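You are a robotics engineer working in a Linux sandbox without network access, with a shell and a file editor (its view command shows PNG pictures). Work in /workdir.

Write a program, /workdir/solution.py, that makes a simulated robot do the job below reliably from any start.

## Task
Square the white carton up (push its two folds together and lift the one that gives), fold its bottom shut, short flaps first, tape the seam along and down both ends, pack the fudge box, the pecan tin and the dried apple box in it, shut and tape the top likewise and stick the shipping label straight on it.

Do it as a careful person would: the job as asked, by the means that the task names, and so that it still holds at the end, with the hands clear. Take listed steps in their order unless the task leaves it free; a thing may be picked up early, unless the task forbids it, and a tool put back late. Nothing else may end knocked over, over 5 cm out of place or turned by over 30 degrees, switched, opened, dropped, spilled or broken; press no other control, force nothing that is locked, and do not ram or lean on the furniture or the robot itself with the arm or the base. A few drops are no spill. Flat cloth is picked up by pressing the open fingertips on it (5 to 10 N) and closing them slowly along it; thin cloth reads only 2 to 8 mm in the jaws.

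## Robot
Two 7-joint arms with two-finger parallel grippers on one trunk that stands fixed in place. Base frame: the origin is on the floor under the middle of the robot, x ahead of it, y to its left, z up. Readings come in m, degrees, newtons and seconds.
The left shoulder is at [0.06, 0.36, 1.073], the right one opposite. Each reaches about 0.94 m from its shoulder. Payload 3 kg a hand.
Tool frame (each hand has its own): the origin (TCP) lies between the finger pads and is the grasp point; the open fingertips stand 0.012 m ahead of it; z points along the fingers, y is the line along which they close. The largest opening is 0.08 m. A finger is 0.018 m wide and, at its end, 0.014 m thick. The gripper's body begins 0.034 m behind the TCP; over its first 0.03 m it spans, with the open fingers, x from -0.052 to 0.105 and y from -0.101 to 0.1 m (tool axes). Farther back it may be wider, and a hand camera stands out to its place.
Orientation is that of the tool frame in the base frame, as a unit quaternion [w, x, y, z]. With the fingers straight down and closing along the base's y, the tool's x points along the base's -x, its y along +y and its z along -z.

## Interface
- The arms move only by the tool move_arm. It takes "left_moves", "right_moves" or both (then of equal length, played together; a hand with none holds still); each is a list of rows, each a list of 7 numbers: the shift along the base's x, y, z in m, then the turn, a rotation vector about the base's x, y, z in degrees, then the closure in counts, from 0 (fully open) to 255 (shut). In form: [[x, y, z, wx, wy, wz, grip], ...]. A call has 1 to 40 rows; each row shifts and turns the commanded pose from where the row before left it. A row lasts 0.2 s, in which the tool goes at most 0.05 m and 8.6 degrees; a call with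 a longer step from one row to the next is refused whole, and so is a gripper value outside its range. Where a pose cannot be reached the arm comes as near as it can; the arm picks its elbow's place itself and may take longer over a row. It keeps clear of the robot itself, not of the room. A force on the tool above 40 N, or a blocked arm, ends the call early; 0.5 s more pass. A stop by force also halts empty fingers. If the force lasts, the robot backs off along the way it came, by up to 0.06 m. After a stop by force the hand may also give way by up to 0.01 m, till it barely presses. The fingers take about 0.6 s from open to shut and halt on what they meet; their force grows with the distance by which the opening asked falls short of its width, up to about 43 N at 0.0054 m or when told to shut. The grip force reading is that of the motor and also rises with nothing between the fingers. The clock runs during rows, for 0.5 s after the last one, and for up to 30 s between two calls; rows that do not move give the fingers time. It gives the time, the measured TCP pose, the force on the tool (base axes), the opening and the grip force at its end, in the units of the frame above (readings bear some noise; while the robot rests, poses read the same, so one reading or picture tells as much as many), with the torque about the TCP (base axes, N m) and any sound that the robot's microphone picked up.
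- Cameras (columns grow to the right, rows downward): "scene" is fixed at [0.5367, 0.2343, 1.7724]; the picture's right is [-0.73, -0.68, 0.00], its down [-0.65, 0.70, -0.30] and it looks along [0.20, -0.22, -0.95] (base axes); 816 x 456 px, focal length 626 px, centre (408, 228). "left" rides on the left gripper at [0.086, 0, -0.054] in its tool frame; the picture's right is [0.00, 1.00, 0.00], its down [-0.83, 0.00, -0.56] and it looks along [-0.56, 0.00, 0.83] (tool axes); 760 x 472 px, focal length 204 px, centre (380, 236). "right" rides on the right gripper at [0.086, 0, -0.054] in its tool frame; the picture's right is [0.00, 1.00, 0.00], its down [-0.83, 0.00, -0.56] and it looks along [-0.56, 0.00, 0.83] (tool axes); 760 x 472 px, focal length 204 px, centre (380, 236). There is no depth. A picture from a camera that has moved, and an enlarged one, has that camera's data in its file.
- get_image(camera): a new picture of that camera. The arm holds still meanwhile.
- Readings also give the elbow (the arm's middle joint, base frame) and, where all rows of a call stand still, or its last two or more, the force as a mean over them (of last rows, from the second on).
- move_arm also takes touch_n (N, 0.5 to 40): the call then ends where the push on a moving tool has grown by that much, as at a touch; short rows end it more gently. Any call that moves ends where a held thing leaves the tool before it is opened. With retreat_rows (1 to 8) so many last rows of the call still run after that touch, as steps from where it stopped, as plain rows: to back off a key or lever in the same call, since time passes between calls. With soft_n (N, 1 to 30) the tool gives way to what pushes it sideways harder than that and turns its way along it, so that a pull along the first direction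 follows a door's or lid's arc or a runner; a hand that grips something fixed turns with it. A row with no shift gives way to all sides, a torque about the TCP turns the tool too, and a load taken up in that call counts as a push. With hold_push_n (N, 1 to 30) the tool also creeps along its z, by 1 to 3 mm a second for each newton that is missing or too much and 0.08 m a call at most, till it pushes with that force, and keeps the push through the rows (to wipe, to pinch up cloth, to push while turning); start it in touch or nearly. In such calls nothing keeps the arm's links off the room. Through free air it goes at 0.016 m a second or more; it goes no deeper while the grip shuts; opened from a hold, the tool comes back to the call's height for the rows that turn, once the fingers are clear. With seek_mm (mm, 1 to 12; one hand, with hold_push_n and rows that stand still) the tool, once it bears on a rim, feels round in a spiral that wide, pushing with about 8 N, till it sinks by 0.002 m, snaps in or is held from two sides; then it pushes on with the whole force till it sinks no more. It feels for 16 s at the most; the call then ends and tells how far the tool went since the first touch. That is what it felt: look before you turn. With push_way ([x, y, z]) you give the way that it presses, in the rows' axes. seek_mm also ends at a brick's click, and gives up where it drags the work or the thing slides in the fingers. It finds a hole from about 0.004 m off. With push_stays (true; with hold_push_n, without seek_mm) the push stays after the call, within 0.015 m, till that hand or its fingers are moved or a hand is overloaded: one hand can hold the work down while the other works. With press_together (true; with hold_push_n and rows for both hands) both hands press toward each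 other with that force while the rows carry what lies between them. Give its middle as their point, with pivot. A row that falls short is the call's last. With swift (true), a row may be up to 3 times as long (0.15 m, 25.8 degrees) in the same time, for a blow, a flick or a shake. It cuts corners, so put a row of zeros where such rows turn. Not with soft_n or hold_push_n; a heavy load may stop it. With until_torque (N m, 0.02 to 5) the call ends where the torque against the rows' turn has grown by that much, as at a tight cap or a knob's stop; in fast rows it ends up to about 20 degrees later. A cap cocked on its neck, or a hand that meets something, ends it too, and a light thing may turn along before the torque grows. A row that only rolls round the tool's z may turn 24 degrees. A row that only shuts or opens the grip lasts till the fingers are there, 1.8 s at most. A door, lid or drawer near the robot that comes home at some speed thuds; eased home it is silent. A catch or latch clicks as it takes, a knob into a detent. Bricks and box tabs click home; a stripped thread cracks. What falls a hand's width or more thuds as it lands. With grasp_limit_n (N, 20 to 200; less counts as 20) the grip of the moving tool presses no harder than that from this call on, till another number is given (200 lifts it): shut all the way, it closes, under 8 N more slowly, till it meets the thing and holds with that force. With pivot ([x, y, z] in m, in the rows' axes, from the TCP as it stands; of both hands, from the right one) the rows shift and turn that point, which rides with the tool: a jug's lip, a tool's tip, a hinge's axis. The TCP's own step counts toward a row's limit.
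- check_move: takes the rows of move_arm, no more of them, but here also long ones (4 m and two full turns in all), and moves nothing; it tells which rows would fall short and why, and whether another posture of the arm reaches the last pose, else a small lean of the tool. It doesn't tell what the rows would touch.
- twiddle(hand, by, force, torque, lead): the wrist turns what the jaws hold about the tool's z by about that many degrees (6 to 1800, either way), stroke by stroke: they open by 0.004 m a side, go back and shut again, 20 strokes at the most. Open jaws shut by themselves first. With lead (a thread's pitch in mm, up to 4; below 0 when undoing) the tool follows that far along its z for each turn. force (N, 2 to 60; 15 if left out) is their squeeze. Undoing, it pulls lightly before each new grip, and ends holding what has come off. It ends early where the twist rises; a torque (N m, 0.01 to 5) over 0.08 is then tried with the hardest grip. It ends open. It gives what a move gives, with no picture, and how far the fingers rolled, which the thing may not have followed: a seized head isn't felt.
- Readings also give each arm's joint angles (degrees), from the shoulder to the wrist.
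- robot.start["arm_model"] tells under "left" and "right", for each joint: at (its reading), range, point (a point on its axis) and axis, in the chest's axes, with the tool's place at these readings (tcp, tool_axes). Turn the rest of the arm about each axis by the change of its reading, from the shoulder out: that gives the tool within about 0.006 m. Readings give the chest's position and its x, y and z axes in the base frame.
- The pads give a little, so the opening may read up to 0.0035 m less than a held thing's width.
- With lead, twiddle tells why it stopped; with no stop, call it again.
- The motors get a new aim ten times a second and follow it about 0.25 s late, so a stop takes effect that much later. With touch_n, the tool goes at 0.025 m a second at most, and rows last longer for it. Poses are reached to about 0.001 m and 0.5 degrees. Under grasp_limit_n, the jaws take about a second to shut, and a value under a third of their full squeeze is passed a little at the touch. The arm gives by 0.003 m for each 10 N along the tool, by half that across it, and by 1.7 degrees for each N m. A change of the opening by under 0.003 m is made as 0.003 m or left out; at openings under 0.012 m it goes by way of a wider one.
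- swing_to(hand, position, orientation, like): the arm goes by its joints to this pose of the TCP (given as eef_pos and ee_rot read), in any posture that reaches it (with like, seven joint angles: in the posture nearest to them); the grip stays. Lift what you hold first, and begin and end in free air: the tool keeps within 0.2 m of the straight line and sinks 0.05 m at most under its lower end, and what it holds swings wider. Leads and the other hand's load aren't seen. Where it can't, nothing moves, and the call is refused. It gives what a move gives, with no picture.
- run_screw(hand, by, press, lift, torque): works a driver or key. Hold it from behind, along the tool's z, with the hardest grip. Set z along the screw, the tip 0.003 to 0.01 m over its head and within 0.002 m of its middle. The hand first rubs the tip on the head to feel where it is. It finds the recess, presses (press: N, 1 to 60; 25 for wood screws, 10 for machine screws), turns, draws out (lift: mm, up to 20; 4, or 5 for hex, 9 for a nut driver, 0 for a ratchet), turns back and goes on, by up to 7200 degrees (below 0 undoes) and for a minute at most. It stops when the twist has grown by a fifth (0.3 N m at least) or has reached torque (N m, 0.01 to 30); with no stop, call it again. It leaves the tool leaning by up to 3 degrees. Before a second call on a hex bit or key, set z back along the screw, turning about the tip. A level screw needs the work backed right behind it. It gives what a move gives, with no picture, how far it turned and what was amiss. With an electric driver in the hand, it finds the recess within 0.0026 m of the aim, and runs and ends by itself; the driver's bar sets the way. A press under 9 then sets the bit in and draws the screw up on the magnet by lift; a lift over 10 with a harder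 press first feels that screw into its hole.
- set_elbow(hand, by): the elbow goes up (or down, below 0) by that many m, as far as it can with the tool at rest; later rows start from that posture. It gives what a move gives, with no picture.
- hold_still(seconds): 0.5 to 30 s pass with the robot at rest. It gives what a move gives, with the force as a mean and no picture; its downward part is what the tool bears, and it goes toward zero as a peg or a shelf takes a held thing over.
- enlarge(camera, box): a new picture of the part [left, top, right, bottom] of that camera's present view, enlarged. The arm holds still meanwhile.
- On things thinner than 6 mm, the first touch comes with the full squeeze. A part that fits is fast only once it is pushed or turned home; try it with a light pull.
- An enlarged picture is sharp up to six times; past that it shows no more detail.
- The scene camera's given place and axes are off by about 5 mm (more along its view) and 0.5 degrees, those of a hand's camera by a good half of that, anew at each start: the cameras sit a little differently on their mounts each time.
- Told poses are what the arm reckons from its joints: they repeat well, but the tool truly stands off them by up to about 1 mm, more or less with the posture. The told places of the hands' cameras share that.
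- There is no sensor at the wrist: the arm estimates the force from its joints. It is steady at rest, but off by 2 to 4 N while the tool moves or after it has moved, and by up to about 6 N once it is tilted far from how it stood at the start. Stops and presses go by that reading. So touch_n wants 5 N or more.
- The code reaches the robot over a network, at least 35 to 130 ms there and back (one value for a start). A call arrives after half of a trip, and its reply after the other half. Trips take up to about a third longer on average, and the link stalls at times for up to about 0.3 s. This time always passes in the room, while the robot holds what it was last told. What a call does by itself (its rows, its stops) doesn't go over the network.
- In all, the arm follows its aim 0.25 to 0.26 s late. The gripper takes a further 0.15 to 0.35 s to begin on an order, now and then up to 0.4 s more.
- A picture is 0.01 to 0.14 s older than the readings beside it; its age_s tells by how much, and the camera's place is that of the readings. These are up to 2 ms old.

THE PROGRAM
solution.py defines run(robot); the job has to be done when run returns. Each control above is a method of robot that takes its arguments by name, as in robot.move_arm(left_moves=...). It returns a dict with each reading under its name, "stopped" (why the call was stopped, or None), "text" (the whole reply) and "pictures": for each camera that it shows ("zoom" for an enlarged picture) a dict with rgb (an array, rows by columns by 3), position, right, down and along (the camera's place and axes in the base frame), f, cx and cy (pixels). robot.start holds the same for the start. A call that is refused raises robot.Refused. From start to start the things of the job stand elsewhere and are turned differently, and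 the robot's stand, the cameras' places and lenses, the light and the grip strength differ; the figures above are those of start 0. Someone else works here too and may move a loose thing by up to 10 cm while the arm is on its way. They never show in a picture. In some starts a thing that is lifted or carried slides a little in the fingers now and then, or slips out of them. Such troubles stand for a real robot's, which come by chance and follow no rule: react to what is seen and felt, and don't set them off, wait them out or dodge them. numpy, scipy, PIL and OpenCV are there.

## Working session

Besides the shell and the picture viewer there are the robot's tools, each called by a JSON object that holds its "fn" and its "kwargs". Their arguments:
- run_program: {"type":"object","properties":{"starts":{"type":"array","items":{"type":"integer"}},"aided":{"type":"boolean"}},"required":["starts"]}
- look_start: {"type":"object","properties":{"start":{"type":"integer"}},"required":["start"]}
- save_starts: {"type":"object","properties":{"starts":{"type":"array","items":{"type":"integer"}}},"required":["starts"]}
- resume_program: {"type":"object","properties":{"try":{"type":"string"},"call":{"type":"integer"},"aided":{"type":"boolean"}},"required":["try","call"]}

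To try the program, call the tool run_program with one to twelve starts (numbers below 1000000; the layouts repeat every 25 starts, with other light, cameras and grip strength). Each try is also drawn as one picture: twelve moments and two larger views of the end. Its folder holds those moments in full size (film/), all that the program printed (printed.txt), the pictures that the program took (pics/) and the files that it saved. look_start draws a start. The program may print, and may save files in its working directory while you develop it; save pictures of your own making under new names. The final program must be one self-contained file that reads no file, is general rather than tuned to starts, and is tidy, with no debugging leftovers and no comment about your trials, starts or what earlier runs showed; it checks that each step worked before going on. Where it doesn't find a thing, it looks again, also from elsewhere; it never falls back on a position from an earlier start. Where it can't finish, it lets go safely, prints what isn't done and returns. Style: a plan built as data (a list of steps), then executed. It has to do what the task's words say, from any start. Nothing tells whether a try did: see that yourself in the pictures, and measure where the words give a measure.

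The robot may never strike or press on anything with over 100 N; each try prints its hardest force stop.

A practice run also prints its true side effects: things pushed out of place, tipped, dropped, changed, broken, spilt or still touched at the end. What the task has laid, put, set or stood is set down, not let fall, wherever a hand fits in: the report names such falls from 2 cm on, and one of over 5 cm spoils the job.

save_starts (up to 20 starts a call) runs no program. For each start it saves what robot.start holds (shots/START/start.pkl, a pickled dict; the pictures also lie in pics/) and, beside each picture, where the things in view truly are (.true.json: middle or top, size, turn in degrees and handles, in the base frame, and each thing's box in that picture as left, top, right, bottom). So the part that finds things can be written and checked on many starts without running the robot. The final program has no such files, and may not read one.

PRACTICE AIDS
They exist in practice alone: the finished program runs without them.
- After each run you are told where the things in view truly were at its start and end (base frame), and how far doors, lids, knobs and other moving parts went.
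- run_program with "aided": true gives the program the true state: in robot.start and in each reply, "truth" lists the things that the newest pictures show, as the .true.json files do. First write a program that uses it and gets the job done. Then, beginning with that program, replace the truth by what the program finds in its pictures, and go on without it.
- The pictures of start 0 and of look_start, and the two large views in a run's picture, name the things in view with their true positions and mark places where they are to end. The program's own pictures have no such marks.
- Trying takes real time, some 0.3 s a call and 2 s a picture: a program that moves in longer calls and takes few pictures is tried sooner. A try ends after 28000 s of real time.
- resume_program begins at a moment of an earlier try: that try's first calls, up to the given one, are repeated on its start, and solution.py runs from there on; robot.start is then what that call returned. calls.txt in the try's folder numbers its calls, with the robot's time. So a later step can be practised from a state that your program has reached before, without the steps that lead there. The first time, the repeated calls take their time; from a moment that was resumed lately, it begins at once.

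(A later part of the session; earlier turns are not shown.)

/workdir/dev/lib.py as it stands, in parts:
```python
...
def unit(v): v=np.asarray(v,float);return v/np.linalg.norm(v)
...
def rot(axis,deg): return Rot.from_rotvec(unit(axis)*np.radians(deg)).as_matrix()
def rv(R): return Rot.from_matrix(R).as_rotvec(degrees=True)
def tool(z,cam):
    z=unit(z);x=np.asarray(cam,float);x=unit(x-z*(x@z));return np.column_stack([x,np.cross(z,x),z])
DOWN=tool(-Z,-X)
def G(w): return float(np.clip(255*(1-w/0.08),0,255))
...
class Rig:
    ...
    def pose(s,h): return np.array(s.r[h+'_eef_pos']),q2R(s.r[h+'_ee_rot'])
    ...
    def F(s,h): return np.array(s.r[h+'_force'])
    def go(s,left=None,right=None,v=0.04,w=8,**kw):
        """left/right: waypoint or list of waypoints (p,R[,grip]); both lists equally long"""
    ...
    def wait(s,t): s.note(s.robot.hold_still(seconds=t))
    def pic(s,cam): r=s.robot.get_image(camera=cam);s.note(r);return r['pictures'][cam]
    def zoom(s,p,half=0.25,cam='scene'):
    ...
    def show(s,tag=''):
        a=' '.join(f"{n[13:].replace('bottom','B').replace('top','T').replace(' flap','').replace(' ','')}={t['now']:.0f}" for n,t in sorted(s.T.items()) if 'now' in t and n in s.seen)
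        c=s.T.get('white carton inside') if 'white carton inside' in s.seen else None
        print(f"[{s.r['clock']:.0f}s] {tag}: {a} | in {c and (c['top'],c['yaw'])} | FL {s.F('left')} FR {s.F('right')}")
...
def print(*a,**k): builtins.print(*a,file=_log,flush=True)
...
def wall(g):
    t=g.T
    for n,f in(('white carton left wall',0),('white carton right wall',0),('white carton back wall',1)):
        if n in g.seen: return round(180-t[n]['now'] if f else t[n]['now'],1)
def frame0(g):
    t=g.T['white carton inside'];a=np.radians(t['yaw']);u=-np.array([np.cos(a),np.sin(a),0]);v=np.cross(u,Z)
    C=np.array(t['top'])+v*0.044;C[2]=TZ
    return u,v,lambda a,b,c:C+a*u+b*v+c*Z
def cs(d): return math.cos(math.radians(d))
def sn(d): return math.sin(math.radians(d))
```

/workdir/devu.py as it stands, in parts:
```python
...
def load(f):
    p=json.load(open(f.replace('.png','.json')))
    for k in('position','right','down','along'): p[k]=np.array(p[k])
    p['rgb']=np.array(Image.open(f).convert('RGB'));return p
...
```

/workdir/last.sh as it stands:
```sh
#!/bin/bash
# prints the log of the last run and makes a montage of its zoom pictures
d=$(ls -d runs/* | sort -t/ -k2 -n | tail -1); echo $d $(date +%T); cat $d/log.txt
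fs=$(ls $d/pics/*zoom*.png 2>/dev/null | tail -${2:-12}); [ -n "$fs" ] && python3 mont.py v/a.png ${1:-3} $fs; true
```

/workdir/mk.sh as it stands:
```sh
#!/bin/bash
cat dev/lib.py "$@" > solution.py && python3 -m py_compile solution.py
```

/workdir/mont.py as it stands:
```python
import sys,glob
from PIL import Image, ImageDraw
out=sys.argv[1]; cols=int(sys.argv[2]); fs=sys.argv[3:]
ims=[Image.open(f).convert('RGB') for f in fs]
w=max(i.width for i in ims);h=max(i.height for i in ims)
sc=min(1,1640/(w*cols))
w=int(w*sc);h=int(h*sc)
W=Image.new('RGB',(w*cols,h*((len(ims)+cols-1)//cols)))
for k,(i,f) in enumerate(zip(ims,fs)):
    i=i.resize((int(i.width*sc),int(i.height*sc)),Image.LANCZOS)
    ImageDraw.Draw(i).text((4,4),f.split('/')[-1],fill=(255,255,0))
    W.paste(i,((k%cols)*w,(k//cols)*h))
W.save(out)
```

```bash
cd /workdir; ./last.sh 2
```

```text
runs/009_start37 14:09:11
near wall 2.0 in [0.643, 0.178, 0.818] FL [2.1 0.1 1.3] FR [-0.8 -0.4  0.3] eL [-0.1639  0.4391 -0.4699] eR [-0.4406 -0.6977 -0.5699]
push wall 2.0 in [0.644, 0.178, 0.819] FL [ 1.5 21.3  1.2] FR [ -0.6 -19.8   2.5] eL [ 0.3918 11.4369 -0.2699] eR [  2.2038 -11.0956  -0.5699]
th4 wall 2.0 in [0.644, 0.179, 0.821] FL [ 0.8 20.8  0.6] FR [ -0.3 -19.8  -1.1] eL [ 0.196  10.6928 -0.5699] eR [  1.1059 -11.6168  -1.7871]
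th10 wall 2.0 in [0.644, 0.183, 0.825] FL [ 0.9 16.5  0.8] FR [ -1.2 -16.5  -0.5] eL [ 0.2373  8.8296 -0.6699] eR [  1.198  -10.1667  -0.5124]
th16 wall 2.0 in [0.643, 0.187, 0.829] FL [1.1 9.8 1. ] FR [ -0.6 -10.9  -1.4] eL [ 0.0233  5.7025 -0.4307] eR [ 0.4836 -7.0418 -0.581 ]
th25 wall 2.0 in [0.644, 0.194, 0.836] FL [0.1 7.6 3.7] FR [ -0.5 -12.6   0.1] eL [0.6017 5.3097 1.1019] eR [ 0.9836 -7.6696 -0.0234]
th40 wall 2.0 in [0.645, 0.205, 0.847] FL [-0.6 24.8  2.1] FR [  0.6 -30.    5.9] eL [ 1.0958 16.4784  2.4324] eR [  4.0199 -17.6355   2.1537]
  STOP: stopped in row 4 (left hand): the force on the tool passed its limit at 40 N (the readings are from after the stop); the commanded pose is now the measured one
th55 wall 10.6 in [0.648, 0.183, 0.818] FL [ 1.2 -2.3  1.5] FR [ 0.3 -0.4 -1.1] eL [0. 0. 0.] eR [0. 0. 0.]
th70 wall 10.7 in [0.648, 0.18, 0.818] FL [ 1.5 -2.1  1. ] FR [-1.  -2.1 -1.2] eL [ 0.5836 -0.9513 -0.0105] eR [ 1.0944 -0.5906 -0.8284]
th80 wall 10.7 in [0.648, 0.18, 0.818] FL [-1.9 -6.5 16.8] FR [-1.5 -2.1 -1.1] eL [ 0.9663 -2.59    5.0129] eR [ 0.5149 -1.7848 -0.519 ]
th90 wall 10.7 in [0.648, 0.18, 0.818] FL [ -2.5 -10.6  27.2] FR [ 0.1 -1.1 -1.4] eL [ 1.3263 -5.1278  8.3854] eR [ 0.2686 -1.3749 -0.5699]
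back 3cm wall 10.7 in [0.648, 0.18, 0.818] FL [ -2.3 -10.8  26.8] FR [-1.2  0.5 -0.9] eL [ 1.3263 -5.1278  8.3854] eR [ 0.145  -1.2795 -1.3699]
back 6cm wall 10.7 in [0.648, 0.18, 0.818] FL [ -2.6 -10.2  26.9] FR [-1.1  0.8 -1.4] eL [ 1.3263 -5.1278  8.3854] eR [ 0.5214 -1.1841 -1.4699]
released wall 10.7 in [0.648, 0.18, 0.818] FL [ -2.3 -10.5  26.9] FR [-0.6  0.4 -1.3] eL [ 1.3263 -5.1278  8.3854] eR [ 0.9252 -1.1963 -1.4699]
3s wall 10.7 in [0.648, 0.18, 0.818] FL [ -2.5 -10.6  27.1] FR [-0.7  0.4 -1.4] eL [ 1.3263 -5.1278  8.3854] eR [ 1.0252 -0.9963 -1.5699]
13s wall 10.7 in [0.648, 0.18, 0.818] FL [ -2.7 -10.7  26.9] FR [-0.6  0.5 -1.4] eL [ 1.3263 -5.1278  8.3854] eR [ 1.0252 -0.9963 -1.5699]
```

View /workdir/v/a.png

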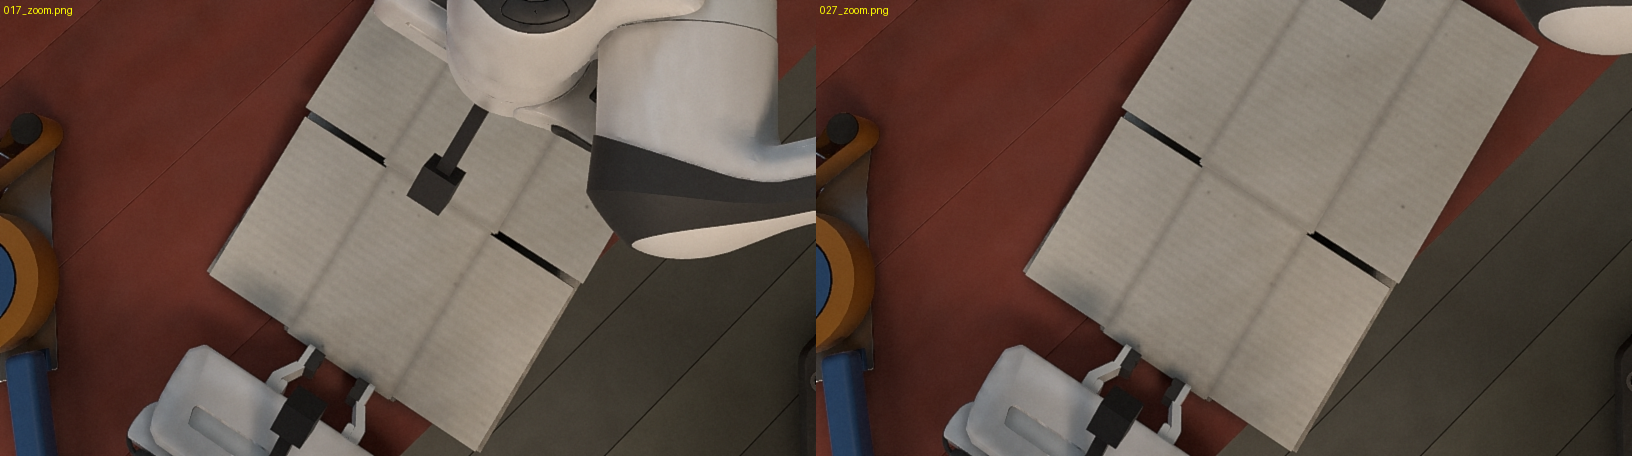

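```bash
cd /workdir; cat > dev/e1.py <<'E'
def main(robot):
    g=Rig(robot);u,v,P=frame0(g)
    def sh(tag): print(f"{tag} wall {wall(g)} in {g.T['white carton inside']['top']} FL {g.F('left')} FR {g.F('right')} eL {((g.pose('left')[0]-g.cmd['left'][0])*1000).round(1)} eR {((g.pose('right')[0]-g.cmd['right'][0])*1000).round(1)}")
    def L(a,z,t):   # inner tip edge at (a,z), leaning out by t
        R=tool(-Z*cs(t)-u*sn(t),-u);return (P(a,0,z)-R@np.array([.009,0,.012]),R,G(.03))
    def Rr(a,z,t):
        R=tool(-Z*cs(t)+u*sn(t),u);return (P(a,0,z)-R@np.array([.009,0,.012]),R,G(.03))
    t=20;zl=.003;zr=.008
    g.go(left=[L(.125,.15,0),L(.125,.03,t)],right=[Rr(-.275,.15,0),Rr(-.275,.03,t)])
    g.go(left=[L(.125,zl+.002,t),L(.112,zl+.002,t)],right=[Rr(-.275,zr,t),Rr(-.262,zr,t)],v=.004);sh('near')
    for d in(.006,.008,.010,.012,.014,.016,.018):
        g.go(left=L(.11-d,zl+.002,t),right=Rr(-.26+d,zr,t),v=.002);sh(f'push {d}')
        g.go(right=Rr(-.26+d,zr+.012,t),v=.002);sh('   lift')
        if wall(g)>3.5: break
        g.go(right=Rr(-.26+d,zr,t),v=.003)
    for th,d,tl,hl in((10,.008,20,.005),(16,.005,20,.005),(25,.004,25,.005),(40,.003,35,.012),(55,.002,45,.022),(70,.002,55,.03),(80,.001,62,.035),(90,.001,62,.035)):
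        off=hl/math.tan(math.radians(th))*(th>30)-0.0035*sn(th)
        g.go(left=L(.11-d-off,hl,tl),right=Rr(-.11-.15*cs(th)+d-.0035*sn(th),.003+(.15-.004)*sn(th),t),v=.003 if th<12 else .006,w=3);sh(f'th{th}')
    g.zoom(P(0,0,.07),.3)
    g.go(right=(g.cmd['right'][0]-u*.03,None),v=.005);sh('back 3cm')
    g.go(right=(g.cmd['right'][0]-u*.03,None),v=.005);sh('back 6cm')
    g.go(right=(g.cmd['right'][0]-u*.08+Z*.03,None),v=.01);sh('released')
    g.wait(5);sh('5s')
    g.zoom(P(0,0,.07),.3)
E
./mk.sh dev/e1.py
cat > last.sh <<'E'
#!/bin/bash
# last.sh cols npics nruns
ds=$(ls -d runs/* | sort -t/ -k2 -n | tail -${3:-1}); fs=""
for d in $ds; do echo "== $d $(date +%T)"; cat $d/log.txt; fs="$fs $(ls $d/pics/*zoom*.png 2>/dev/null | tail -${2:-12})"; done
[ -n "${fs// /}" ] && python3 mont.py v/a.png ${1:-3} $fs; true
E
```

```text
(no output)
```

{"fn": "run_program", "kwargs": {"starts": [37,62], "aided": true}}

```text
start 37: the program ran to its end; ended at 38 s after 21 calls; force stops 0; side effects: none; picture: runs/010_start37/film.png
truly, at the start (base frame, m): fudge box middle [0.677, -0.237, 0.758], turned 3.0 degrees; white carton inside top [0.643, 0.178, 0.818], turned -89.0 degrees; pecan tin middle [0.507, -0.434, 0.771], turned -43.0 degrees; dried apple box middle [0.642, -0.367, 0.76], turned -29.0 degrees; shipping label middle [0.803, -0.216, 0.815], turned -115.0 degrees; white carton left bottom flap middle [0.602, 0.213, 0.748], turned to 0.0 degrees (shut 90.0, open 0.0); white carton left wall middle [0.687, 0.214, 0.748], turned to 2.0 degrees (shut 90.0, open 0.0); white carton front bottom flap middle [0.599, 0.177, 0.742], turned to 0.0 degrees (shut 90.0, open 0.0); white carton left top flap middle [0.772, 0.216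, 0.748], turned to 0.0 degrees (shut 90.0, open 0.0); white carton front top flap middle [0.776, 0.18, 0.742], turned to 0.0 degrees (shut 90.0, open 0.0); white carton back bottom flap middle [0.601, 0.027, 0.751], turned to 0.0 degrees (shut 90.0, open 0.0); white carton back wall middle [0.69, 0.029, 0.751], turned to 178.0 degrees (shut 90.0, open 0.0); white carton back top flap middle [0.779, 0.031, 0.751], turned to 0.0 degrees (shut 90.0, open 0.0)
truly, at the end (base frame, m): fudge box middle [0.677, -0.237, 0.758], turned 3.0 degrees; white carton inside top [0.643, 0.189, 0.818], turned -89.0 degrees; pecan tin middle [0.507, -0.434, 0.771], turned -43.0 degrees; dried apple box middle [0.642, -0.367, 0.76], turned -29.0 degrees; shipping label middle [0.803, -0.216, 0.815], turned -115.0 degrees; white carton left wall middle [0.686, 0.237, 0.784], turned to 31.5 degrees (shut 90.0, open 0.0); white carton left bottom flap middle [0.601, 0.235, 0.784], turned to 0.0 degrees (shut 90.0, open 0.0); white carton left top flap middle [0.771, 0.238, 0.784], turned to 0.0 degrees (shut 90.0, open 0.0); white carton front bottom flap middle [0.598, 0.188, 0.742], turned to 0.0 degrees (shut 90.0, open 0.0); white carton front top flap middle [0.776, 0.191, 0.742], turned to 0.0 degrees (shut 90.0, open 0.0); white carton back wall middle [0.689, 0.062, 0.824], turned to 148.5 degrees (shut 90.0, open 0.0); white carton right bottom flap middle [0.605, 0.013, 0.781], turned to 0.0 degrees (shut 90.0, open 0.0); white carton right top flap middle [0.775, 0.016, 0.781], turned to -0.0 degrees (shut 90.0, open 0.0); white carton back bottom flap middle [0.601, 0.06, 0.824], turned to 0.0 degrees (shut 90.0, open 0.0); white carton back top flap middle [0.778, 0.063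, 0.824], turned to 0.0 degrees (shut 90.0, open 0.0); label feeder middle [0.826, -0.227, 0.777], turned -115.0 degrees
truly, parts that move: white carton left bottom flap turns from 90 (shut) to 0 (open) degrees: 0 at the start, 0 to 0 on the way, 0 at the end; white carton left wall turns from 90 (shut) to 0 (open) degrees: 2 at the start, 2 to 89.2 on the way, 31.5 at the end; white carton front bottom flap turns from 90 (shut) to 0 (open) degrees: 0 at the start, 0 to 0 on the way, 0 at the end; white carton left top flap turns from 90 (shut) to 0 (open) degrees: 0 at the start, 0 to 0 on the way, 0 at the end; white carton front top flap turns from 90 (shut) to 0 (open) degrees: 0 at the start, 0 to 0 on the way, 0 at the end; white carton back bottom flap turns from 90 (shut) to 0 (open) degrees: 0 at the start, 0 to 0 on the way, 0 at the end; white carton back wall turns from 90 (shut) to 0 (open) degrees: 178 at the start, 90.8 to 178 on the way, 148.5 at the end; white carton back top flap turns from 90 (shut) to 0 (open) degrees: 0 at the start, 0 to 0 on the way, 0 at the end

start 62: the program ran to its end; ended at 39 s after 21 calls; force stops 0; side effects: none; picture: runs/010_start62/film.png
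truly, at the start (base frame, m): fudge box middle [0.677, -0.237, 0.758], turned 3.0 degrees; white carton inside top [0.643, 0.178, 0.818], turned -89.0 degrees; pecan tin middle [0.507, -0.434, 0.771], turned -43.0 degrees; dried apple box middle [0.642, -0.367, 0.76], turned -29.0 degrees; shipping label middle [0.803, -0.216, 0.815], turned -115.0 degrees; white carton left bottom flap middle [0.602, 0.213, 0.748], turned to 0.0 degrees (shut 90.0, open 0.0); white carton front bottom flap middle [0.599, 0.177, 0.742], turned to 0.0 degrees (shut 90.0, open 0.0); white carton left wall middle [0.687, 0.214, 0.748], turned to 2.0 degrees (shut 90.0, open 0.0); white carton left top flap middle [0.772, 0.216, 0.748], turned to 0.0 degrees (shut 90.0, open 0.0); white carton right bottom flap middle [0.606, -0.008, 0.744], turned to -0.0 degrees (shut 90.0, open 0.0); white carton front top flap middle [0.776, 0.18, 0.742], turned to 0.0 degrees (shut 90.0, open 0.0); white carton back bottom flap middle [0.601, 0.027, 0.751], turned to 0.0 degrees (shut 90.0, open 0.0); white carton back wall middle [0.69, 0.029, 0.751], turned to 178.0 degrees (shut 90.0, open 0.0)
truly, at the end (base frame, m): white carton middle [0.687, 0.189, 0.742], turned -89.0 degrees; fudge box middle [0.677, -0.237, 0.758], turned 3.0 degrees; white carton inside top [0.643, 0.189, 0.818], turned -89.0 degrees; pecan tin middle [0.507, -0.434, 0.771], turned -43.0 degrees; dried apple box middle [0.642, -0.367, 0.76], turned -29.0 degrees; shipping label middle [0.803, -0.216, 0.815], turned -115.0 degrees; white carton left wall middle [0.686, 0.236, 0.785], turned to 31.8 degrees (shut 90.0, open 0.0); white carton left top flap middle [0.771, 0.238, 0.785], turned to 0.0 degrees (shut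 90.0, open 0.0); white carton left bottom flap middle [0.601, 0.235, 0.785], turned to 0.0 degrees (shut 90.0, open 0.0); white carton front top flap middle [0.776, 0.191, 0.742], turned to 0.0 degrees (shut 90.0, open 0.0); white carton front bottom flap middle [0.598, 0.188, 0.742], turned to 0.0 degrees (shut 90.0, open 0.0); white carton right wall middle [0.69, 0.014, 0.782], turned to 31.8 degrees (shut 90.0, open 0.0); white carton back wall middle [0.689, 0.062, 0.825], turned to 148.2 degrees (shut 90.0, open 0.0); white carton right top flap middle [0.775, 0.016, 0.782], turned to -0.0 degrees (shut 90.0, open 0.0); white carton right bottom flap middle [0.605, 0.013, 0.782], turned to -0.0 degrees (shut 90.0, open 0.0); white carton back top flap middle [0.778, 0.063, 0.825], turned to 0.0 degrees (shut 90.0, open 0.0)
truly, parts that move: white carton left bottom flap turns from 90 (shut) to 0 (open) degrees: 0 at the start, 0 to 0 on the way, 0 at the end; white carton front bottom flap turns from 90 (shut) to 0 (open) degrees: 0 at the start, 0 to 0 on the way, 0 at the end; white carton left wall turns from 90 (shut) to 0 (open) degrees: 2 at the start, 2 to 89.5 on the way, 31.8 at the end; white carton left top flap turns from 90 (shut) to 0 (open) degrees: 0 at the start, 0 to 0 on the way, 0 at the end; white carton right bottom flap turns from 90 (shut) to 0 (open) degrees: -0 at the start, -0 to -0 on the way, -0 at the end; white carton front top flap turns from 90 (shut) to 0 (open) degrees: 0 at the start, 0 to 0 on the way, 0 at the end; white carton back bottom flap turns from 90 (shut) to 0 (open) degrees: 0 at the start, 0 to 0 on the way, 0 at the end; white carton back wall turns from 90 (shut) to 0 (open) degrees: 178 at the start, 90.5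 to 178 on the way, 148.2 at the end
```

```bash
cd /workdir; ./last.sh 4 2 2
```

```text
== runs/010_start37 14:11:09
near wall 2.0 in [0.643, 0.178, 0.818] FL [2.1 2.5 4.9] FR [-0.5 -0.5 -0.1] eL [0.4 2.7 1.2] eR [-0.8 -0.3  0.1]
push 0.006 wall 2.0 in [0.643, 0.178, 0.818] FL [ 1.9 10.   5.5] FR [-0.1 -9.3  0. ] eL [1.  5.5 1. ] eR [ 1.1 -5.8  0.6]
   lift wall 2.0 in [0.643, 0.18, 0.822] FL [1.7 9.9 5.6] FR [-0.7 -8.7 -1.1] eL [1.1 5.4 1. ] eR [ 1.3 -5.4  0.3]
push 0.008 wall 2.0 in [0.643, 0.178, 0.818] FL [ 1.9 11.8  5.6] FR [ -0.9 -12.    2.8] eL [0.3 7.1 1.2] eR [ 1.3 -7.7  1.7]
   lift wall 6.0 in [0.643, 0.178, 0.818] FL [ 1.7 12.   4.9] FR [  0.2 -11.5  -1.5] eL [0.5 7.2 1.2] eR [ 1.3 -7.1  0. ]
th10 wall 9.2 in [0.643, 0.178, 0.818] FL [ 1.8 12.4  5. ] FR [  0.2 -14.2  -0.7] eL [0.5 6.7 1.2] eR [ 1.4 -7.5  0. ]
th16 wall 12.5 in [0.643, 0.179, 0.82] FL [1.8 7.1 5.9] FR [ 0.  -8.7 -1.6] eL [0.6 4.  1.3] eR [ 0.7 -5.   0.1]
th25 wall 17.6 in [0.643, 0.184, 0.823] FL [0.7 5.2 6.7] FR [ 0.  -9.  -0.5] eL [1.1 4.4 2.9] eR [ 0.9 -4.3  1.1]
th40 wall 38.9 in [0.644, 0.177, 0.818] FL [0.2 8.7 5.2] FR [-0.3 -7.8 -0.1] eL [1.1 5.  3. ] eR [ 1.2 -3.3  1.8]
th55 wall 54.0 in [0.643, 0.176, 0.818] FL [2.4 4.3 2.1] FR [-0.6 -7.1  2.1] eL [0.4 3.7 0.9] eR [ 1.7 -2.1  3. ]
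th70 wall 68.8 in [0.643, 0.177, 0.818] FL [1.  2.6 2.5] FR [ 0.2 -5.5  5.4] eL [0.3 2.4 1.1] eR [ 1.3 -1.9  4. ]
th80 wall 78.6 in [0.643, 0.177, 0.818] FL [ 1.6 -0.7  1.4] FR [-0.9 -4.2  6.7] eL [-0.1  0.6  0.4] eR [ 1.6 -1.4  5. ]
th90 wall 89.2 in [0.643, 0.177, 0.818] FL [ 2.3 -1.6  1.9] FR [-0.5 -3.1  8.3] eL [-0.3  0.3  0.7] eR [ 1.2 -0.   6.3]
back 3cm wall 74.4 in [0.643, 0.186, 0.818] FL [ 2.8 -2.1  2.2] FR [-0.4 -0.7 -1. ] eL [0.  0.1 0.6] eR [-0.5  0.1  0.6]
back 6cm wall 31.5 in [0.643, 0.189, 0.818] FL [ 2.8 -3.   1.8] FR [ 0.8 -0.2 -0.9] eL [-0.1 -0.3  0.2] eR [-0.4 -0.2  0.1]
released wall 31.5 in [0.643, 0.189, 0.818] FL [ 2.7 -3.2  1.8] FR [ 0.2  0.1 -1. ] eL [ 0.  -0.3  0.1] eR [-0.3  0.7  0.1]
5s wall 31.5 in [0.643, 0.189, 0.818] FL [ 2.9 -3.1  1.6] FR [-0.5 -0.2 -1.2] eL [ 0.  -0.3  0.2] eR [-0.1  0.7  0. ]
== runs/010_start62 14:11:09
near wall 2.0 in [0.643, 0.178, 0.818] FL [-1.5  2.9  2.8] FR [1.3 0.4 0. ] eL [1.5 2.4 1.3] eR [0.1 0.7 0.9]
push 0.006 wall 2.0 in [0.643, 0.178, 0.818] FL [-0.6 10.2  5.1] FR [ 1.2 -9.6  0.4] eL [1.6 5.7 1.2] eR [ 1.3 -5.5  1.5]
   lift wall 2.0 in [0.643, 0.18, 0.822] FL [-0.6  9.9  4.7] FR [ 0.8 -9.6 -0.2] eL [1.6 5.6 1.2] eR [ 2.1 -5.4  0.7]
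push 0.008 wall 2.0 in [0.643, 0.178, 0.818] FL [-0.6 13.1  5.3] FR [  0.4 -13.9   1. ] eL [1.8 7.2 1.2] eR [ 1.4 -7.6  1.4]
   lift wall 6.4 in [0.643, 0.178, 0.818] FL [-0.6 13.5  5.2] FR [  0.7 -12.9  -0.1] eL [1.8 7.4 1.2] eR [ 2.3 -6.8  0.9]
th10 wall 10.0 in [0.643, 0.178, 0.818] FL [-1.2 13.2  5.4] FR [  0.1 -12.9   1.6] eL [0.9 7.  1.3] eR [ 2.5 -7.2  1.5]
th16 wall 13.3 in [0.643, 0.179, 0.82] FL [-1.2  9.   5. ] FR [-0.1 -8.7 -0.1] eL [1.1 4.5 1.2] eR [ 1.8 -4.7  1.4]
th25 wall 16.9 in [0.643, 0.184, 0.824] FL [-1.3  5.7  4.9] FR [ 1.3 -8.5 -0.1] eL [1.4 4.6 2.8] eR [ 1.9 -4.4  2.3]
th40 wall 39.5 in [0.644, 0.176, 0.818] FL [-1.5  8.7  5.6] FR [ 0.8 -8.2  1.6] eL [1.7 5.9 2.4] eR [ 1.5 -3.   2.7]
th55 wall 54.4 in [0.643, 0.176, 0.818] FL [ 0.4  3.7 -1.1] FR [ 1.  -5.6  2.2] eL [0.4 3.4 0.7] eR [ 1.4 -2.1  3.5]
th70 wall 69.6 in [0.643, 0.176, 0.818] FL [-1.6  1.   0.5] FR [ 0.6 -4.8  5.1] eL [1.3 1.9 1. ] eR [ 1.4 -0.9  4.6]
th80 wall 79.3 in [0.643, 0.177, 0.818] FL [ 0.  -1.6 -1.1] FR [ 0.9 -2.4  4.9] eL [0.1 0.4 0.5] eR [ 1.6 -0.8  5.1]
th90 wall 89.5 in [0.643, 0.177, 0.818] FL [-1.5 -1.3 -1.1] FR [ 1.8 -2.1  6.3] eL [0.6 0.  0.6] eR [1.7 0.1 6.2]
back 3cm wall 74.6 in [0.642, 0.186, 0.819] FL [-0.5 -0.4 -0.2] FR [ 1.5  0.1 -0.3] eL [0.9 0.3 0.5] eR [0.8 0.4 0.9]
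back 6cm wall 31.8 in [0.643, 0.189, 0.818] FL [-0.3 -1.4 -0.8] FR [1.3 0.2 0. ] eL [0.8 0.  0.4] eR [0.5 0.7 1.1]
released wall 31.8 in [0.643, 0.189, 0.818] FL [ 0.2 -1.9 -1.6] FR [0.6 0.1 0.3] eL [0.9 0.  0.3] eR [0.8 0.5 0.7]
5s wall 31.8 in [0.643, 0.189, 0.818] FL [ 0.1 -2.  -1.6] FR [0.4 0.3 0.6] eL [0.8 0.  0.4] eR [0.9 0.6 0.8]
```

View /workdir/v/a.png

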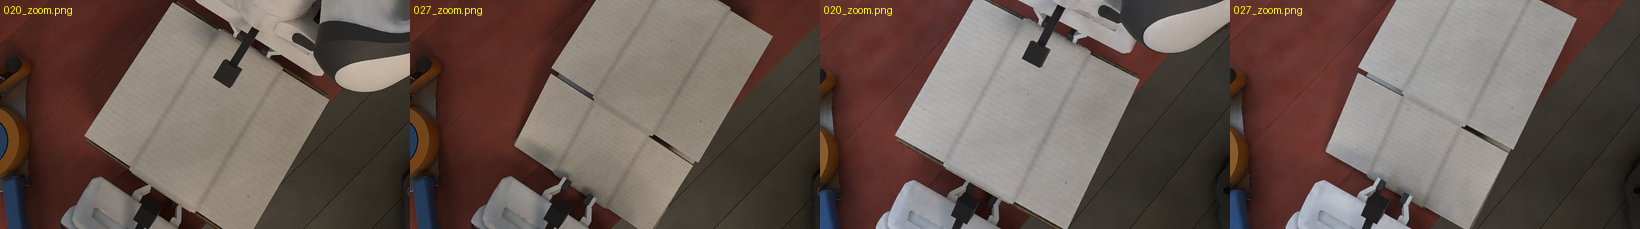

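```bash
cd /workdir; cat > dev/e1.py <<'E'
def main(robot):
    g=Rig(robot,(G(.03),255));u,v,P=frame0(g)
    n='white carton back bottom flap'
    t=g.T[n];H=np.array(t['pivot']);print(t)
    R=tool(-Z,u)
    g.go(right=[(H-u*.1+Z*.1,None,255),(H-v*.045+Z*.06,R)])
    def tip(a,r): return (H-v*r*cs(a)-Z*r*sn(a)+(Z*cs(a)-v*sn(a))*.003+Z*.012-v*.012*sn(a),R)
    for a in(20,35,50,70,85):
        g.go(right=[tip(b,.035) for b in range(0,a+1,5)],v=.01);m=g.T[n]['now'];g.show(f'fold {a}')
        g.go(right=[tip(b,.035) for b in range(a,-20,-5)],v=.01);g.wait(1);g.show('  free')
    g.wait(20);g.show('20 s later')
    g.zoom(P(0,0,.07),.3)
E
./mk.sh dev/e1.py
```

```text
(no output)
```

{"fn": "resume_program", "kwargs": {"try": "010_start37", "call": 21, "aided": true}}

```text
start 37: the program ran to its end; ended at 102 s after 19 calls; force stops 0; side effects: none; picture: runs/011_start37/film.png
truly, at the start (base frame, m): fudge box middle [0.677, -0.237, 0.758], turned 3.0 degrees; white carton inside top [0.643, 0.178, 0.818], turned -89.0 degrees; pecan tin middle [0.507, -0.434, 0.771], turned -43.0 degrees; dried apple box middle [0.642, -0.367, 0.76], turned -29.0 degrees; shipping label middle [0.803, -0.216, 0.815], turned -115.0 degrees; white carton left bottom flap middle [0.602, 0.213, 0.748], turned to 0.0 degrees (shut 90.0, open 0.0); white carton left wall middle [0.687, 0.214, 0.748], turned to 2.0 degrees (shut 90.0, open 0.0); white carton front bottom flap middle [0.599, 0.177, 0.742], turned to 0.0 degrees (shut 90.0, open 0.0); white carton left top flap middle [0.772, 0.216, 0.748], turned to 0.0 degrees (shut 90.0, open 0.0); white carton front top flap middle [0.776, 0.18, 0.742], turned to 0.0 degrees (shut 90.0, open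 0.0); white carton back bottom flap middle [0.601, 0.027, 0.751], turned to 0.0 degrees (shut 90.0, open 0.0); white carton back wall middle [0.69, 0.029, 0.751], turned to 178.0 degrees (shut 90.0, open 0.0); white carton back top flap middle [0.779, 0.031, 0.751], turned to 0.0 degrees (shut 90.0, open 0.0)
truly, at the end (base frame, m): white carton middle [0.69, 0.194, 0.742], turned -89.0 degrees; fudge box middle [0.677, -0.237, 0.758], turned 3.0 degrees; white carton inside top [0.645, 0.193, 0.818], turned -89.0 degrees; pecan tin middle [0.507, -0.434, 0.771], turned -43.0 degrees; dried apple box middle [0.642, -0.367, 0.76], turned -29.0 degrees; shipping label middle [0.803, -0.216, 0.815], turned -115.0 degrees; white carton back bottom flap middle [0.602, 0.048, 0.786], turned to 0.0 degrees (shut 90.0, open 0.0); white carton left wall middle [0.689, 0.232, 0.766], turned to 15.6 degrees (shut 90.0, open 0.0); white carton back wall middle [0.691, 0.049, 0.786], turned to 164.4 degrees (shut 90.0, open 0.0); white carton left bottom flap middle [0.604, 0.231, 0.766], turned to 0.0 degrees (shut 90.0, open 0.0); white carton left top flap middle [0.774, 0.233, 0.766], turned to 0.0 degrees (shut 90.0, open 0.0); white carton front bottom flap middle [0.601, 0.193, 0.742], turned to 0.0 degrees (shut 90.0, open 0.0); white carton front top flap middle [0.778, 0.195, 0.742], turned to 0.0 degrees (shut 90.0, open 0.0); white carton back top flap middle [0.78, 0.05, 0.786], turned to 0.0 degrees (shut 90.0, open 0.0); blue tape gun middle [0.921, 0.409, 0.769], turned -44.0 degrees; label feeder middle [0.826, -0.227, 0.777], turned -115.0 degrees
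truly, parts that move: white carton left bottom flap turns from 90 (shut) to 0 (open) degrees: 0 at the start, 0 to 0 on the way, 0 at the end; white carton left wall turns from 90 (shut) to 0 (open) degrees: 2 at the start, 2 to 89.2 on the way, 15.6 at the end; white carton front bottom flap turns from 90 (shut) to 0 (open) degrees: 0 at the start, 0 to 0 on the way, 0 at the end; white carton left top flap turns from 90 (shut) to 0 (open) degrees: 0 at the start, 0 to 0 on the way, 0 at the end; white carton front top flap turns from 90 (shut) to 0 (open) degrees: 0 at the start, 0 to 0 on the way, 0 at the end; white carton back bottom flap turns from 90 (shut) to 0 (open) degrees: 0 at the start, 0 to 0 on the way, 0 at the end; white carton back wall turns from 90 (shut) to 0 (open) degrees: 178 at the start, 90.8 to 178 on the way, 164.4 at the end; white carton back top flap turns from 90 (shut) to 0 (open) degrees: 0 at the start, 0 to 0 on the way, 0 at the end
```

```bash
cd /workdir; ./last.sh 2 2 | cut -c1-200
```

```text
== runs/011_start37 14:14:21
{'name': 'white carton back bottom flap', 'centre': [0.601, 0.06, 0.824], 'handles': [[0.571, 0.024, 0.824]], 'moves': 'turns', 'axis': [0.02, -1.0, 0.0], 'pivot': [0.639, 0.061, 0.824], 'now': 0.0, '
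[43s] fold 20: backB=0 backT=0 backwall=154 frontB=0 frontT=0 leftB=0 leftT=0 leftwall=26 rightB=0 | in ([0.643, 0.191, 0.818], -89.0) | FL [ 2.3 -1.3  1.4] FR [-0.8  0.   0.1]
[46s]   free: backB=0 backT=0 backwall=154 frontB=0 frontT=0 leftB=0 leftT=0 leftwall=26 rightB=0 | in ([0.643, 0.191, 0.818], -89.0) | FL [ 2.4 -1.2  1.1] FR [-0.5  0.4 -1.7]
[49s] fold 35: backB=0 backT=0 backwall=157 frontB=0 frontT=0 leftB=0 leftT=0 leftwall=23 rightB=0 | in ([0.643, 0.192, 0.818], -90.0) | FL [ 2.5 -1.5  1.3] FR [-1.  -0.8 -0.5]
[53s]   free: backB=0 backT=0 backwall=157 frontB=0 frontT=0 leftB=0 leftT=0 leftwall=23 rightB=0 | in ([0.643, 0.192, 0.818], -90.0) | FL [ 2.7 -1.5  1.4] FR [-1.2 -0.2 -0.9]
[56s] fold 50: backB=0 backT=0 backwall=161 frontB=0 frontT=0 leftB=0 leftT=0 leftwall=19 rightB=0 | in ([0.644, 0.193, 0.818], -90.0) | FL [ 2.5 -1.5  1.4] FR [-1.5 -1.4 -0.2]
[61s]   free: backB=0 backT=0 backwall=161 frontB=0 frontT=0 leftB=0 leftT=0 leftwall=19 rightB=0 | in ([0.644, 0.193, 0.818], -90.0) | FL [ 2.6 -1.5  1.2] FR [-2.5 -0.2 -1.9]
[65s] fold 70: backB=0 backT=0 backwall=163 frontB=0 frontT=0 leftB=0 leftT=0 leftwall=17 rightB=0 | in ([0.645, 0.193, 0.818], -90.0) | FL [ 2.6 -1.5  1.2] FR [-1.7 -0.4 -0.1]
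[71s]   free: backB=0 backT=0 backwall=163 frontB=0 frontT=0 leftB=0 leftT=0 leftwall=17 rightB=0 | in ([0.645, 0.193, 0.818], -90.0) | FL [ 2.6 -1.6  1.2] FR [-1.8  0.1 -2. ]
[75s] fold 85: backB=0 backT=0 backwall=164 frontB=0 frontT=0 leftB=0 leftT=0 leftwall=16 rightB=0 | in ([0.645, 0.193, 0.818], -89.0) | FL [ 2.4 -1.4  1.3] FR [-2.7 -2.1 -0.7]
[81s]   free: backB=0 backT=0 backwall=164 frontB=0 frontT=0 leftB=0 leftT=0 leftwall=16 rightB=0 | in ([0.645, 0.193, 0.818], -89.0) | FL [ 2.6 -1.8  1.3] FR [-1.3  0.7 -1.3]
[102s] 20 s later: backB=0 backT=0 backwall=164 frontB=0 frontT=0 leftB=0 leftT=0 leftwall=16 rightB=0 | in ([0.645, 0.193, 0.818], -89.0) | FL [ 2.7 -1.9  1.5] FR [-1.2  0.6 -1.2]
```

```bash
cd /workdir
cat > dev/kin.py <<'E'
class Arm:
    def __init__(s,m,chest,axes):
        A=np.array(axes,float).T;c=np.array(chest,float)
        s.at=np.radians(m['at']);s.lo,s.hi=np.radians(np.array(m['range'],float)).T
        s.pt=np.array(m['point'])@A.T+c;ax=np.array(m['axis'])@A.T;s.ax=ax/np.linalg.norm(ax,axis=1)[:,None]
        s.tcp=A@np.array(m['tcp'])+c;U,_,Vt=np.linalg.svd(A@np.array(m['tool_axes']).T);s.R=U@Vt
        s.K=np.array([[[0,-a[2],a[1]],[a[2],0,-a[0]],[-a[1],a[0],0]] for a in s.ax]);s.K2=s.K@s.K
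    def fk(s,q):
        d=q-s.at;E=np.eye(3)+np.sin(d)[:,None,None]*s.K+(1-np.cos(d))[:,None,None]*s.K2
        R=np.eye(3);t=np.zeros(3);P=np.empty((7,3));A=np.empty((7,3))
        for i in range(7):
            P[i]=R@s.pt[i]+t;A[i]=R@s.ax[i];R=R@E[i];t=P[i]-R@s.pt[i]
        return R@s.tcp+t,R@s.R,P,A
    def ik(s,p,R,q,iters=60,margin=0.03):
        q=np.array(q,float)
        for _ in range(iters):
            p1,R1,P,A=s.fk(q);e=np.r_[p-p1,0.3*np.radians(rv(R@R1.T))]
            n=np.linalg.norm(e)
            if n<3e-4: break
            J=np.vstack([np.cross(A,p1-P).T,0.3*A.T])
            if n>0.08: e=e*0.08/n
            dq=J.T@np.linalg.solve(J@J.T+4e-4*np.eye(6),e)
            stuck=((q<=s.lo+margin)&(dq<0))|((q>=s.hi-margin)&(dq>0))
            if stuck.any():
                J[:,stuck]=0;dq=J.T@np.linalg.solve(J@J.T+4e-4*np.eye(6),e)
            q=np.clip(q+dq,s.lo+margin,s.hi-margin)
        return q,n
E
cat > devk.py <<'E'
exec(open('dev/lib.py').read().split('import builtins')[0]);exec(open('dev/kin.py').read())
import pickle
def cs(d): return math.cos(math.radians(d))
def sn(d): return math.sin(math.radians(d))
S=pickle.load(open('shots/0/start.pkl','rb'))
ARM={h:Arm(S['arm_model'][h],S['chest position'],S['chest axes']) for h in('left','right')}
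def path(h,wps,q=None,show=True):
    A=ARM[h];q=A.at if q is None else q;p0,R0=A.fk(q)[:2]
    for p,R in wps:
        w=rv(R@R0.T);k=int(max(np.linalg.norm(p-p0)/.04,np.linalg.norm(w)/10))+1;worst=0
        for i in range(1,k+1):
            q,n=A.ik(p0+(p-p0)*i/k,Rot.from_rotvec(w*i/k,degrees=True).as_matrix()@R0,q);worst=max(worst,n)
        p0,R0=p,R
        if show: print(np.degrees(q).round(),round(worst,4),'elbow',A.fk(q)[2][3].round(2))
    return q
E
python3 -c "
from devk import *
A=ARM['left'];print(A.fk(np.radians([-14.3, 68.2, 10.3, 41.4, -10.5, 71.0, -97.0]))[:2])
print(np.degrees(A.at))
# gun: camera = -a
for name,zz in (('fwd',X),('right',-Y),('diag',unit(X-Y))):
  print(name)
  d=np.cross(Z,zz)  # travel direction
  C=np.array([.66,.2,.92]);wps=[(np.array([.7,.45,.77]),DOWN),(np.array([.65,.45,1.15]),DOWN)]
  wps+=[(np.array([.65,.35,1.15]),tool(-Z,-zz*0+np.array([0.01,1,0]))),(np.array([.65,.35,1.15]),tool(-Z,zz)),(np.array([.65,.3,1.15]),tool(zz,Z))]
  for s,t in((-.12,-30),(-.12,0),(0,0),(.12,0),(.12,60),(.12,90)):
    up=Z*cs(t)+d*sn(t);wps.append((C+d*s+up*.19,tool(zz,up)))
  path('left',wps)
"

```

```text
(array([0.8493, 0.5002, 0.8596]), array([[ 0.0003,  1.    , -0.0009],
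       [ 1.    , -0.0003,  0.0062],
       [ 0.0062, -0.0009, -1.    ]]))
[ 12.37  -9.96   6.52 143.21   1.65  46.58  17.62]
fwd
[ -6.  43.  -2. 103.   3.  34. -10.] 0.0 elbow [0.33 0.39 1.25]
[-5.  6. -4. 99.  0. 75. -9.] 0.0 elbow [0.18 0.38 1.38]
[ -3.   5.   4. 101.  -0.  74. -89.] 0.0002 elbow [0.17 0.36 1.38]
[  -5.    5.    7.  101.   -1.   74. -179.] 0.0003 elbow [0.17 0.36 1.38]
[ -79.  -48.   76.  152.  -22.  -31. -119.] 0.1442 elbow [0.1  0.13 1.3 ]
[ -76.  -89.   89.  122.   -2.  -18. -120.] 0.1266 elbow [0.06 0.03 1.08]
[-79. -83.  89. 132.   0. -31. -98.] 0.0012 elbow [0.08 0.04 1.12]
[ -80.  -68.   95.  145.   23.  -31. -127.] 0.0926 elbow [0.09 0.05 1.18]
[ -82.  -38.   91.  154.   23.  -31. -156.] 0.1691 elbow [0.11 0.15 1.32]
[-162.   -9.  146.  138.  -20.  -31. -104.] 0.1878 elbow [0.19 0.37 1.37]
[-162.  -24.  146.  132.  -17.  -31.  -69.] 0.2042 elbow [0.26 0.35 1.33]
right
[ -6.  43.  -2. 103.   3.  34. -10.] 0.0 elbow [0.33 0.39 1.25]
[-5.  6. -4. 99.  0. 75. -9.] 0.0 elbow [0.18 0.38 1.38]
[ -3.   5.   4. 101.  -0.  74. -89.] 0.0002 elbow [0.17 0.36 1.38]
[ -20.   97.  157.   91. -114.  165. -207.] 0.2157 elbow [0.38 0.44 1.11]
[ -78.   97.  106.  126.  -46.   38. -207.] 0.1532 elbow [0.2  0.65 1.05]
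[ -78.   82.   86.  133. -162.  -31. -137.] 0.157 elbow [0.2  0.65 1.11]
[ -69.   82.   88.  118. -162.  -31. -103.] 0.0674 elbow [0.25 0.62 1.12]
[ -57.   82.   86.   99. -162.  -31. -102.] 0.1074 elbow [0.3  0.58 1.11]
[ -46.   84.   85.   80. -162.  -31.  -99.] 0.1561 elbow [0.34 0.53 1.1 ]
[ -33.   96.   92.   56. -162.  -31.  -32.] 0.3013 elbow [0.37 0.46 1.05]
[ -30.   97.  104.   51. -162.  -31.    6.] 0.3252 elbow [0.37 0.45 1.05]
diag
[ -6.  43.  -2. 103.   3.  34. -10.] 0.0 elbow [0.33 0.39 1.25]
[-5.  6. -4. 99.  0. 75. -9.] 0.0 elbow [0.18 0.38 1.38]
[ -3.   5.   4. 101.  -0.  74. -89.] 0.0002 elbow [0.17 0.36 1.38]
[ -71.   24.   84.  100.  -25.   79. -207.] 0.0003 elbow [0.18 0.46 1.36]
[ -84.   77.   87.  136.  -56.  -13. -207.] 0.0001 elbow [0.17 0.66 1.14]
[ -70.   29.   90.  147.  -43.  -31. -207.] 0.1177 elbow [0.19 0.47 1.35]
[ -67.   55.   83.  144.  -38.  -31. -207.] 0.0985 elbow [0.24 0.57 1.25]
[ -66.   63.   76.  134.  -47.  -31. -207.] 0.0448 elbow [0.25 0.59 1.2 ]
[ -69.   91.   85.  116.  -65.   -4. -207.] 0.0002 elbow [0.25 0.63 1.06]
[ -63.   97.   89.   92.  -10.   16. -207.] 0.0131 elbow [0.28 0.6  1.03]
[ -58.   97.   82.   80.   15.   24. -203.] 0.005 elbow [0.3  0.58 1.02]
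```

```bash
cd /workdir; cat >> dev/lib.py <<'E'
def J(g,h): return np.array(g.r[h+'_joint angles'])
def gun_tool(a,c,s=45):   # tool orientation for gun axes a, c
    return tool(a*sn(s)-c*cs(s),a*cs(s)+c*sn(s))
E
cat > dev/e2.py <<'E'
def main(robot):
    g=Rig(robot)
    g.go(left=(np.array([.5,.5,1.1]),DOWN),right=(np.array([.45,-.25,1.05]),DOWN));g.pic('left')
    t=g.T['blue tape gun'];print(t)
    a=rot(Z,t['yaw'])@X;b=np.cross(Z,a);H=np.array(t['handles'][0])+a*.035
    R=gun_tool(a,Z)
    g.go(left=[(H+Z*.2-a*.05,rot(Z,90)@DOWN),(None,rot(Z,170)@DOWN),(H-R[:,2]*.1,R)]);print(J(g,'left'),g.r['text'][-200:])
    g.go(left=(H+R[:,2]*.003,R),v=.02);print(J(g,'left'),g.F('left'))
    g.go(left=(None,None,255));g.wait(.5);print(g.r['left_gripper_width'],g.r['left_grasp_force'],g.F('left'),g.r['left_wrist_torque']);g.zoom(H,.3)
    g.go(left=(H+Z*.1,R),v=.015);g.wait(2);print(g.r['left_gripper_width'],g.F('left'),g.r['left_wrist_torque'],g.T['blue tape gun'],H+Z*.1);g.zoom(H,.3);g.pic('left')
    g.go(left=(np.array([.6,.35,1.1]),R),v=.03)
    R2=gun_tool(-Z,-X)
    # roll about the tool's z back to the plain wrist
    R1=gun_tool(X,Z)
    g.go(left=[(None,R1)]+[(None,rot(R1[:,2],k)@R1) for k in(60,120,180)]);print(J(g,'left'),rv(g.pose('left')[1]@R2.T))
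    g.wait(1);print(g.r['left_gripper_width'],g.F('left'),g.r['left_wrist_torque'],g.T['blue tape gun'],g.pose('left')[0])
    g.go(right=(np.array([.5,0.0,.95]),tool(unit([.3,.8,-.3]),-Z)));print(J(g,'right'))
    g.zoom([.6,.35,1.0],.25,'right')
E
./mk.sh dev/e2.py
```

```text
(no output)
```

{"fn": "run_program", "kwargs": {"starts": [14], "aided": true}}

```text
start 14: the program ran to its end; ended at 31 s after 17 calls; force stops 0; side effects: none; picture: runs/012_start14/film.png
truly, at the start (base frame, m): fudge box middle [0.709, -0.354, 0.758], turned 6.0 degrees; white carton inside top [0.696, 0.142, 0.818], turned -90.0 degrees; pecan tin middle [0.604, -0.224, 0.771], turned 53.0 degrees; dried apple box middle [0.556, -0.345, 0.76], turned 163.0 degrees; shipping label middle [0.769, -0.222, 0.815], turned -77.0 degrees; white carton left bottom flap middle [0.655, 0.177, 0.748], turned to 0.0 degrees (shut 90.0, open 0.0); white carton front bottom flap middle [0.652, 0.142, 0.742], turned to 0.0 degrees (shut 90.0, open 0.0); white carton left wall middle [0.74, 0.178, 0.748], turned to 2.0 degrees (shut 90.0, open 0.0); blue tape gun middle [0.738, 0.376, 0.769], turned 3.0 degrees; white carton left top flap middle [0.825, 0.178, 0.748], turned to 0.0 degrees (shut 90.0, open 0.0); white carton back bottom flap middle [0.653, -0.008, 0.751], turned to 0.0 degrees (shut 90.0, open 0.0); white carton front top flap middle [0.829, 0.143, 0.742], turned to 0.0 degrees (shut 90.0, open 0.0); white carton back wall middle [0.742, -0.007, 0.751], turned to 178.0 degrees (shut 90.0, open 0.0); white carton right bottom flap middle [0.657, -0.043, 0.744], turned to -0.0 degrees (shut 90.0, open 0.0); label feeder middle [0.794, -0.216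, 0.777], turned -77.0 degrees; white carton back top flap middle [0.83, -0.007, 0.751], turned to 0.0 degrees (shut 90.0, open 0.0)
truly, at the end (base frame, m): white carton middle [0.74, 0.143, 0.742], turned -90.0 degrees; fudge box middle [0.709, -0.354, 0.758], turned 6.0 degrees; white carton inside top [0.696, 0.142, 0.818], turned -90.0 degrees; pecan tin middle [0.604, -0.224, 0.771], turned 53.0 degrees; dried apple box middle [0.556, -0.345, 0.76], turned 163.0 degrees; shipping label middle [0.769, -0.222, 0.815], turned -77.0 degrees; white carton back bottom flap middle [0.653, -0.008, 0.751], turned to 0.0 degrees (shut 90.0, open 0.0); white carton front bottom flap middle [0.652, 0.142, 0.742], turned to 0.0 degrees (shut 90.0, open 0.0); white carton left bottom flap middle [0.655, 0.177, 0.748], turned to 0.0 degrees (shut 90.0, open 0.0); white carton back wall middle [0.742, -0.007, 0.751], turned to 178.0 degrees (shut 90.0, open 0.0); white carton left wall middle [0.74, 0.178, 0.748], turned to 2.0 degrees (shut 90.0, open 0.0); white carton back top flap middle [0.83, -0.007, 0.751], turned to 0.0 degrees (shut 90.0, open 0.0); label feeder middle [0.794, -0.216, 0.777], turned -77.0 degrees; white carton front top flap middle [0.829, 0.143, 0.742], turned to 0.0 degrees (shut 90.0, open 0.0); white carton left top flap middle [0.825, 0.178, 0.748], turned to 0.0 degrees (shut 90.0, open 0.0)
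truly, parts that move: white carton left bottom flap turns from 90 (shut) to 0 (open) degrees: 0 at the start, 0 to 0 on the way, 0 at the end; white carton front bottom flap turns from 90 (shut) to 0 (open) degrees: 0 at the start, 0 to 0 on the way, 0 at the end; white carton left wall turns from 90 (shut) to 0 (open) degrees: 2 at the start, 2 to 2 on the way, 2 at the end; white carton left top flap turns from 90 (shut) to 0 (open) degrees: 0 at the start, 0 to 0 on the way, 0 at the end; white carton back bottom flap turns from 90 (shut) to 0 (open) degrees: 0 at the start, 0 to 0 on the way, 0 at the end; white carton front top flap turns from 90 (shut) to 0 (open) degrees: 0 at the start, 0 to 0 on the way, 0 at the end; white carton back wall turns from 90 (shut) to 0 (open) degrees: 178 at the start, 178 to 178 on the way, 178 at the end; white carton right bottom flap turns from 90 (shut) to 0 (open) degrees: -0 at the start, -0 to -0 on the way, -0 at the end
```

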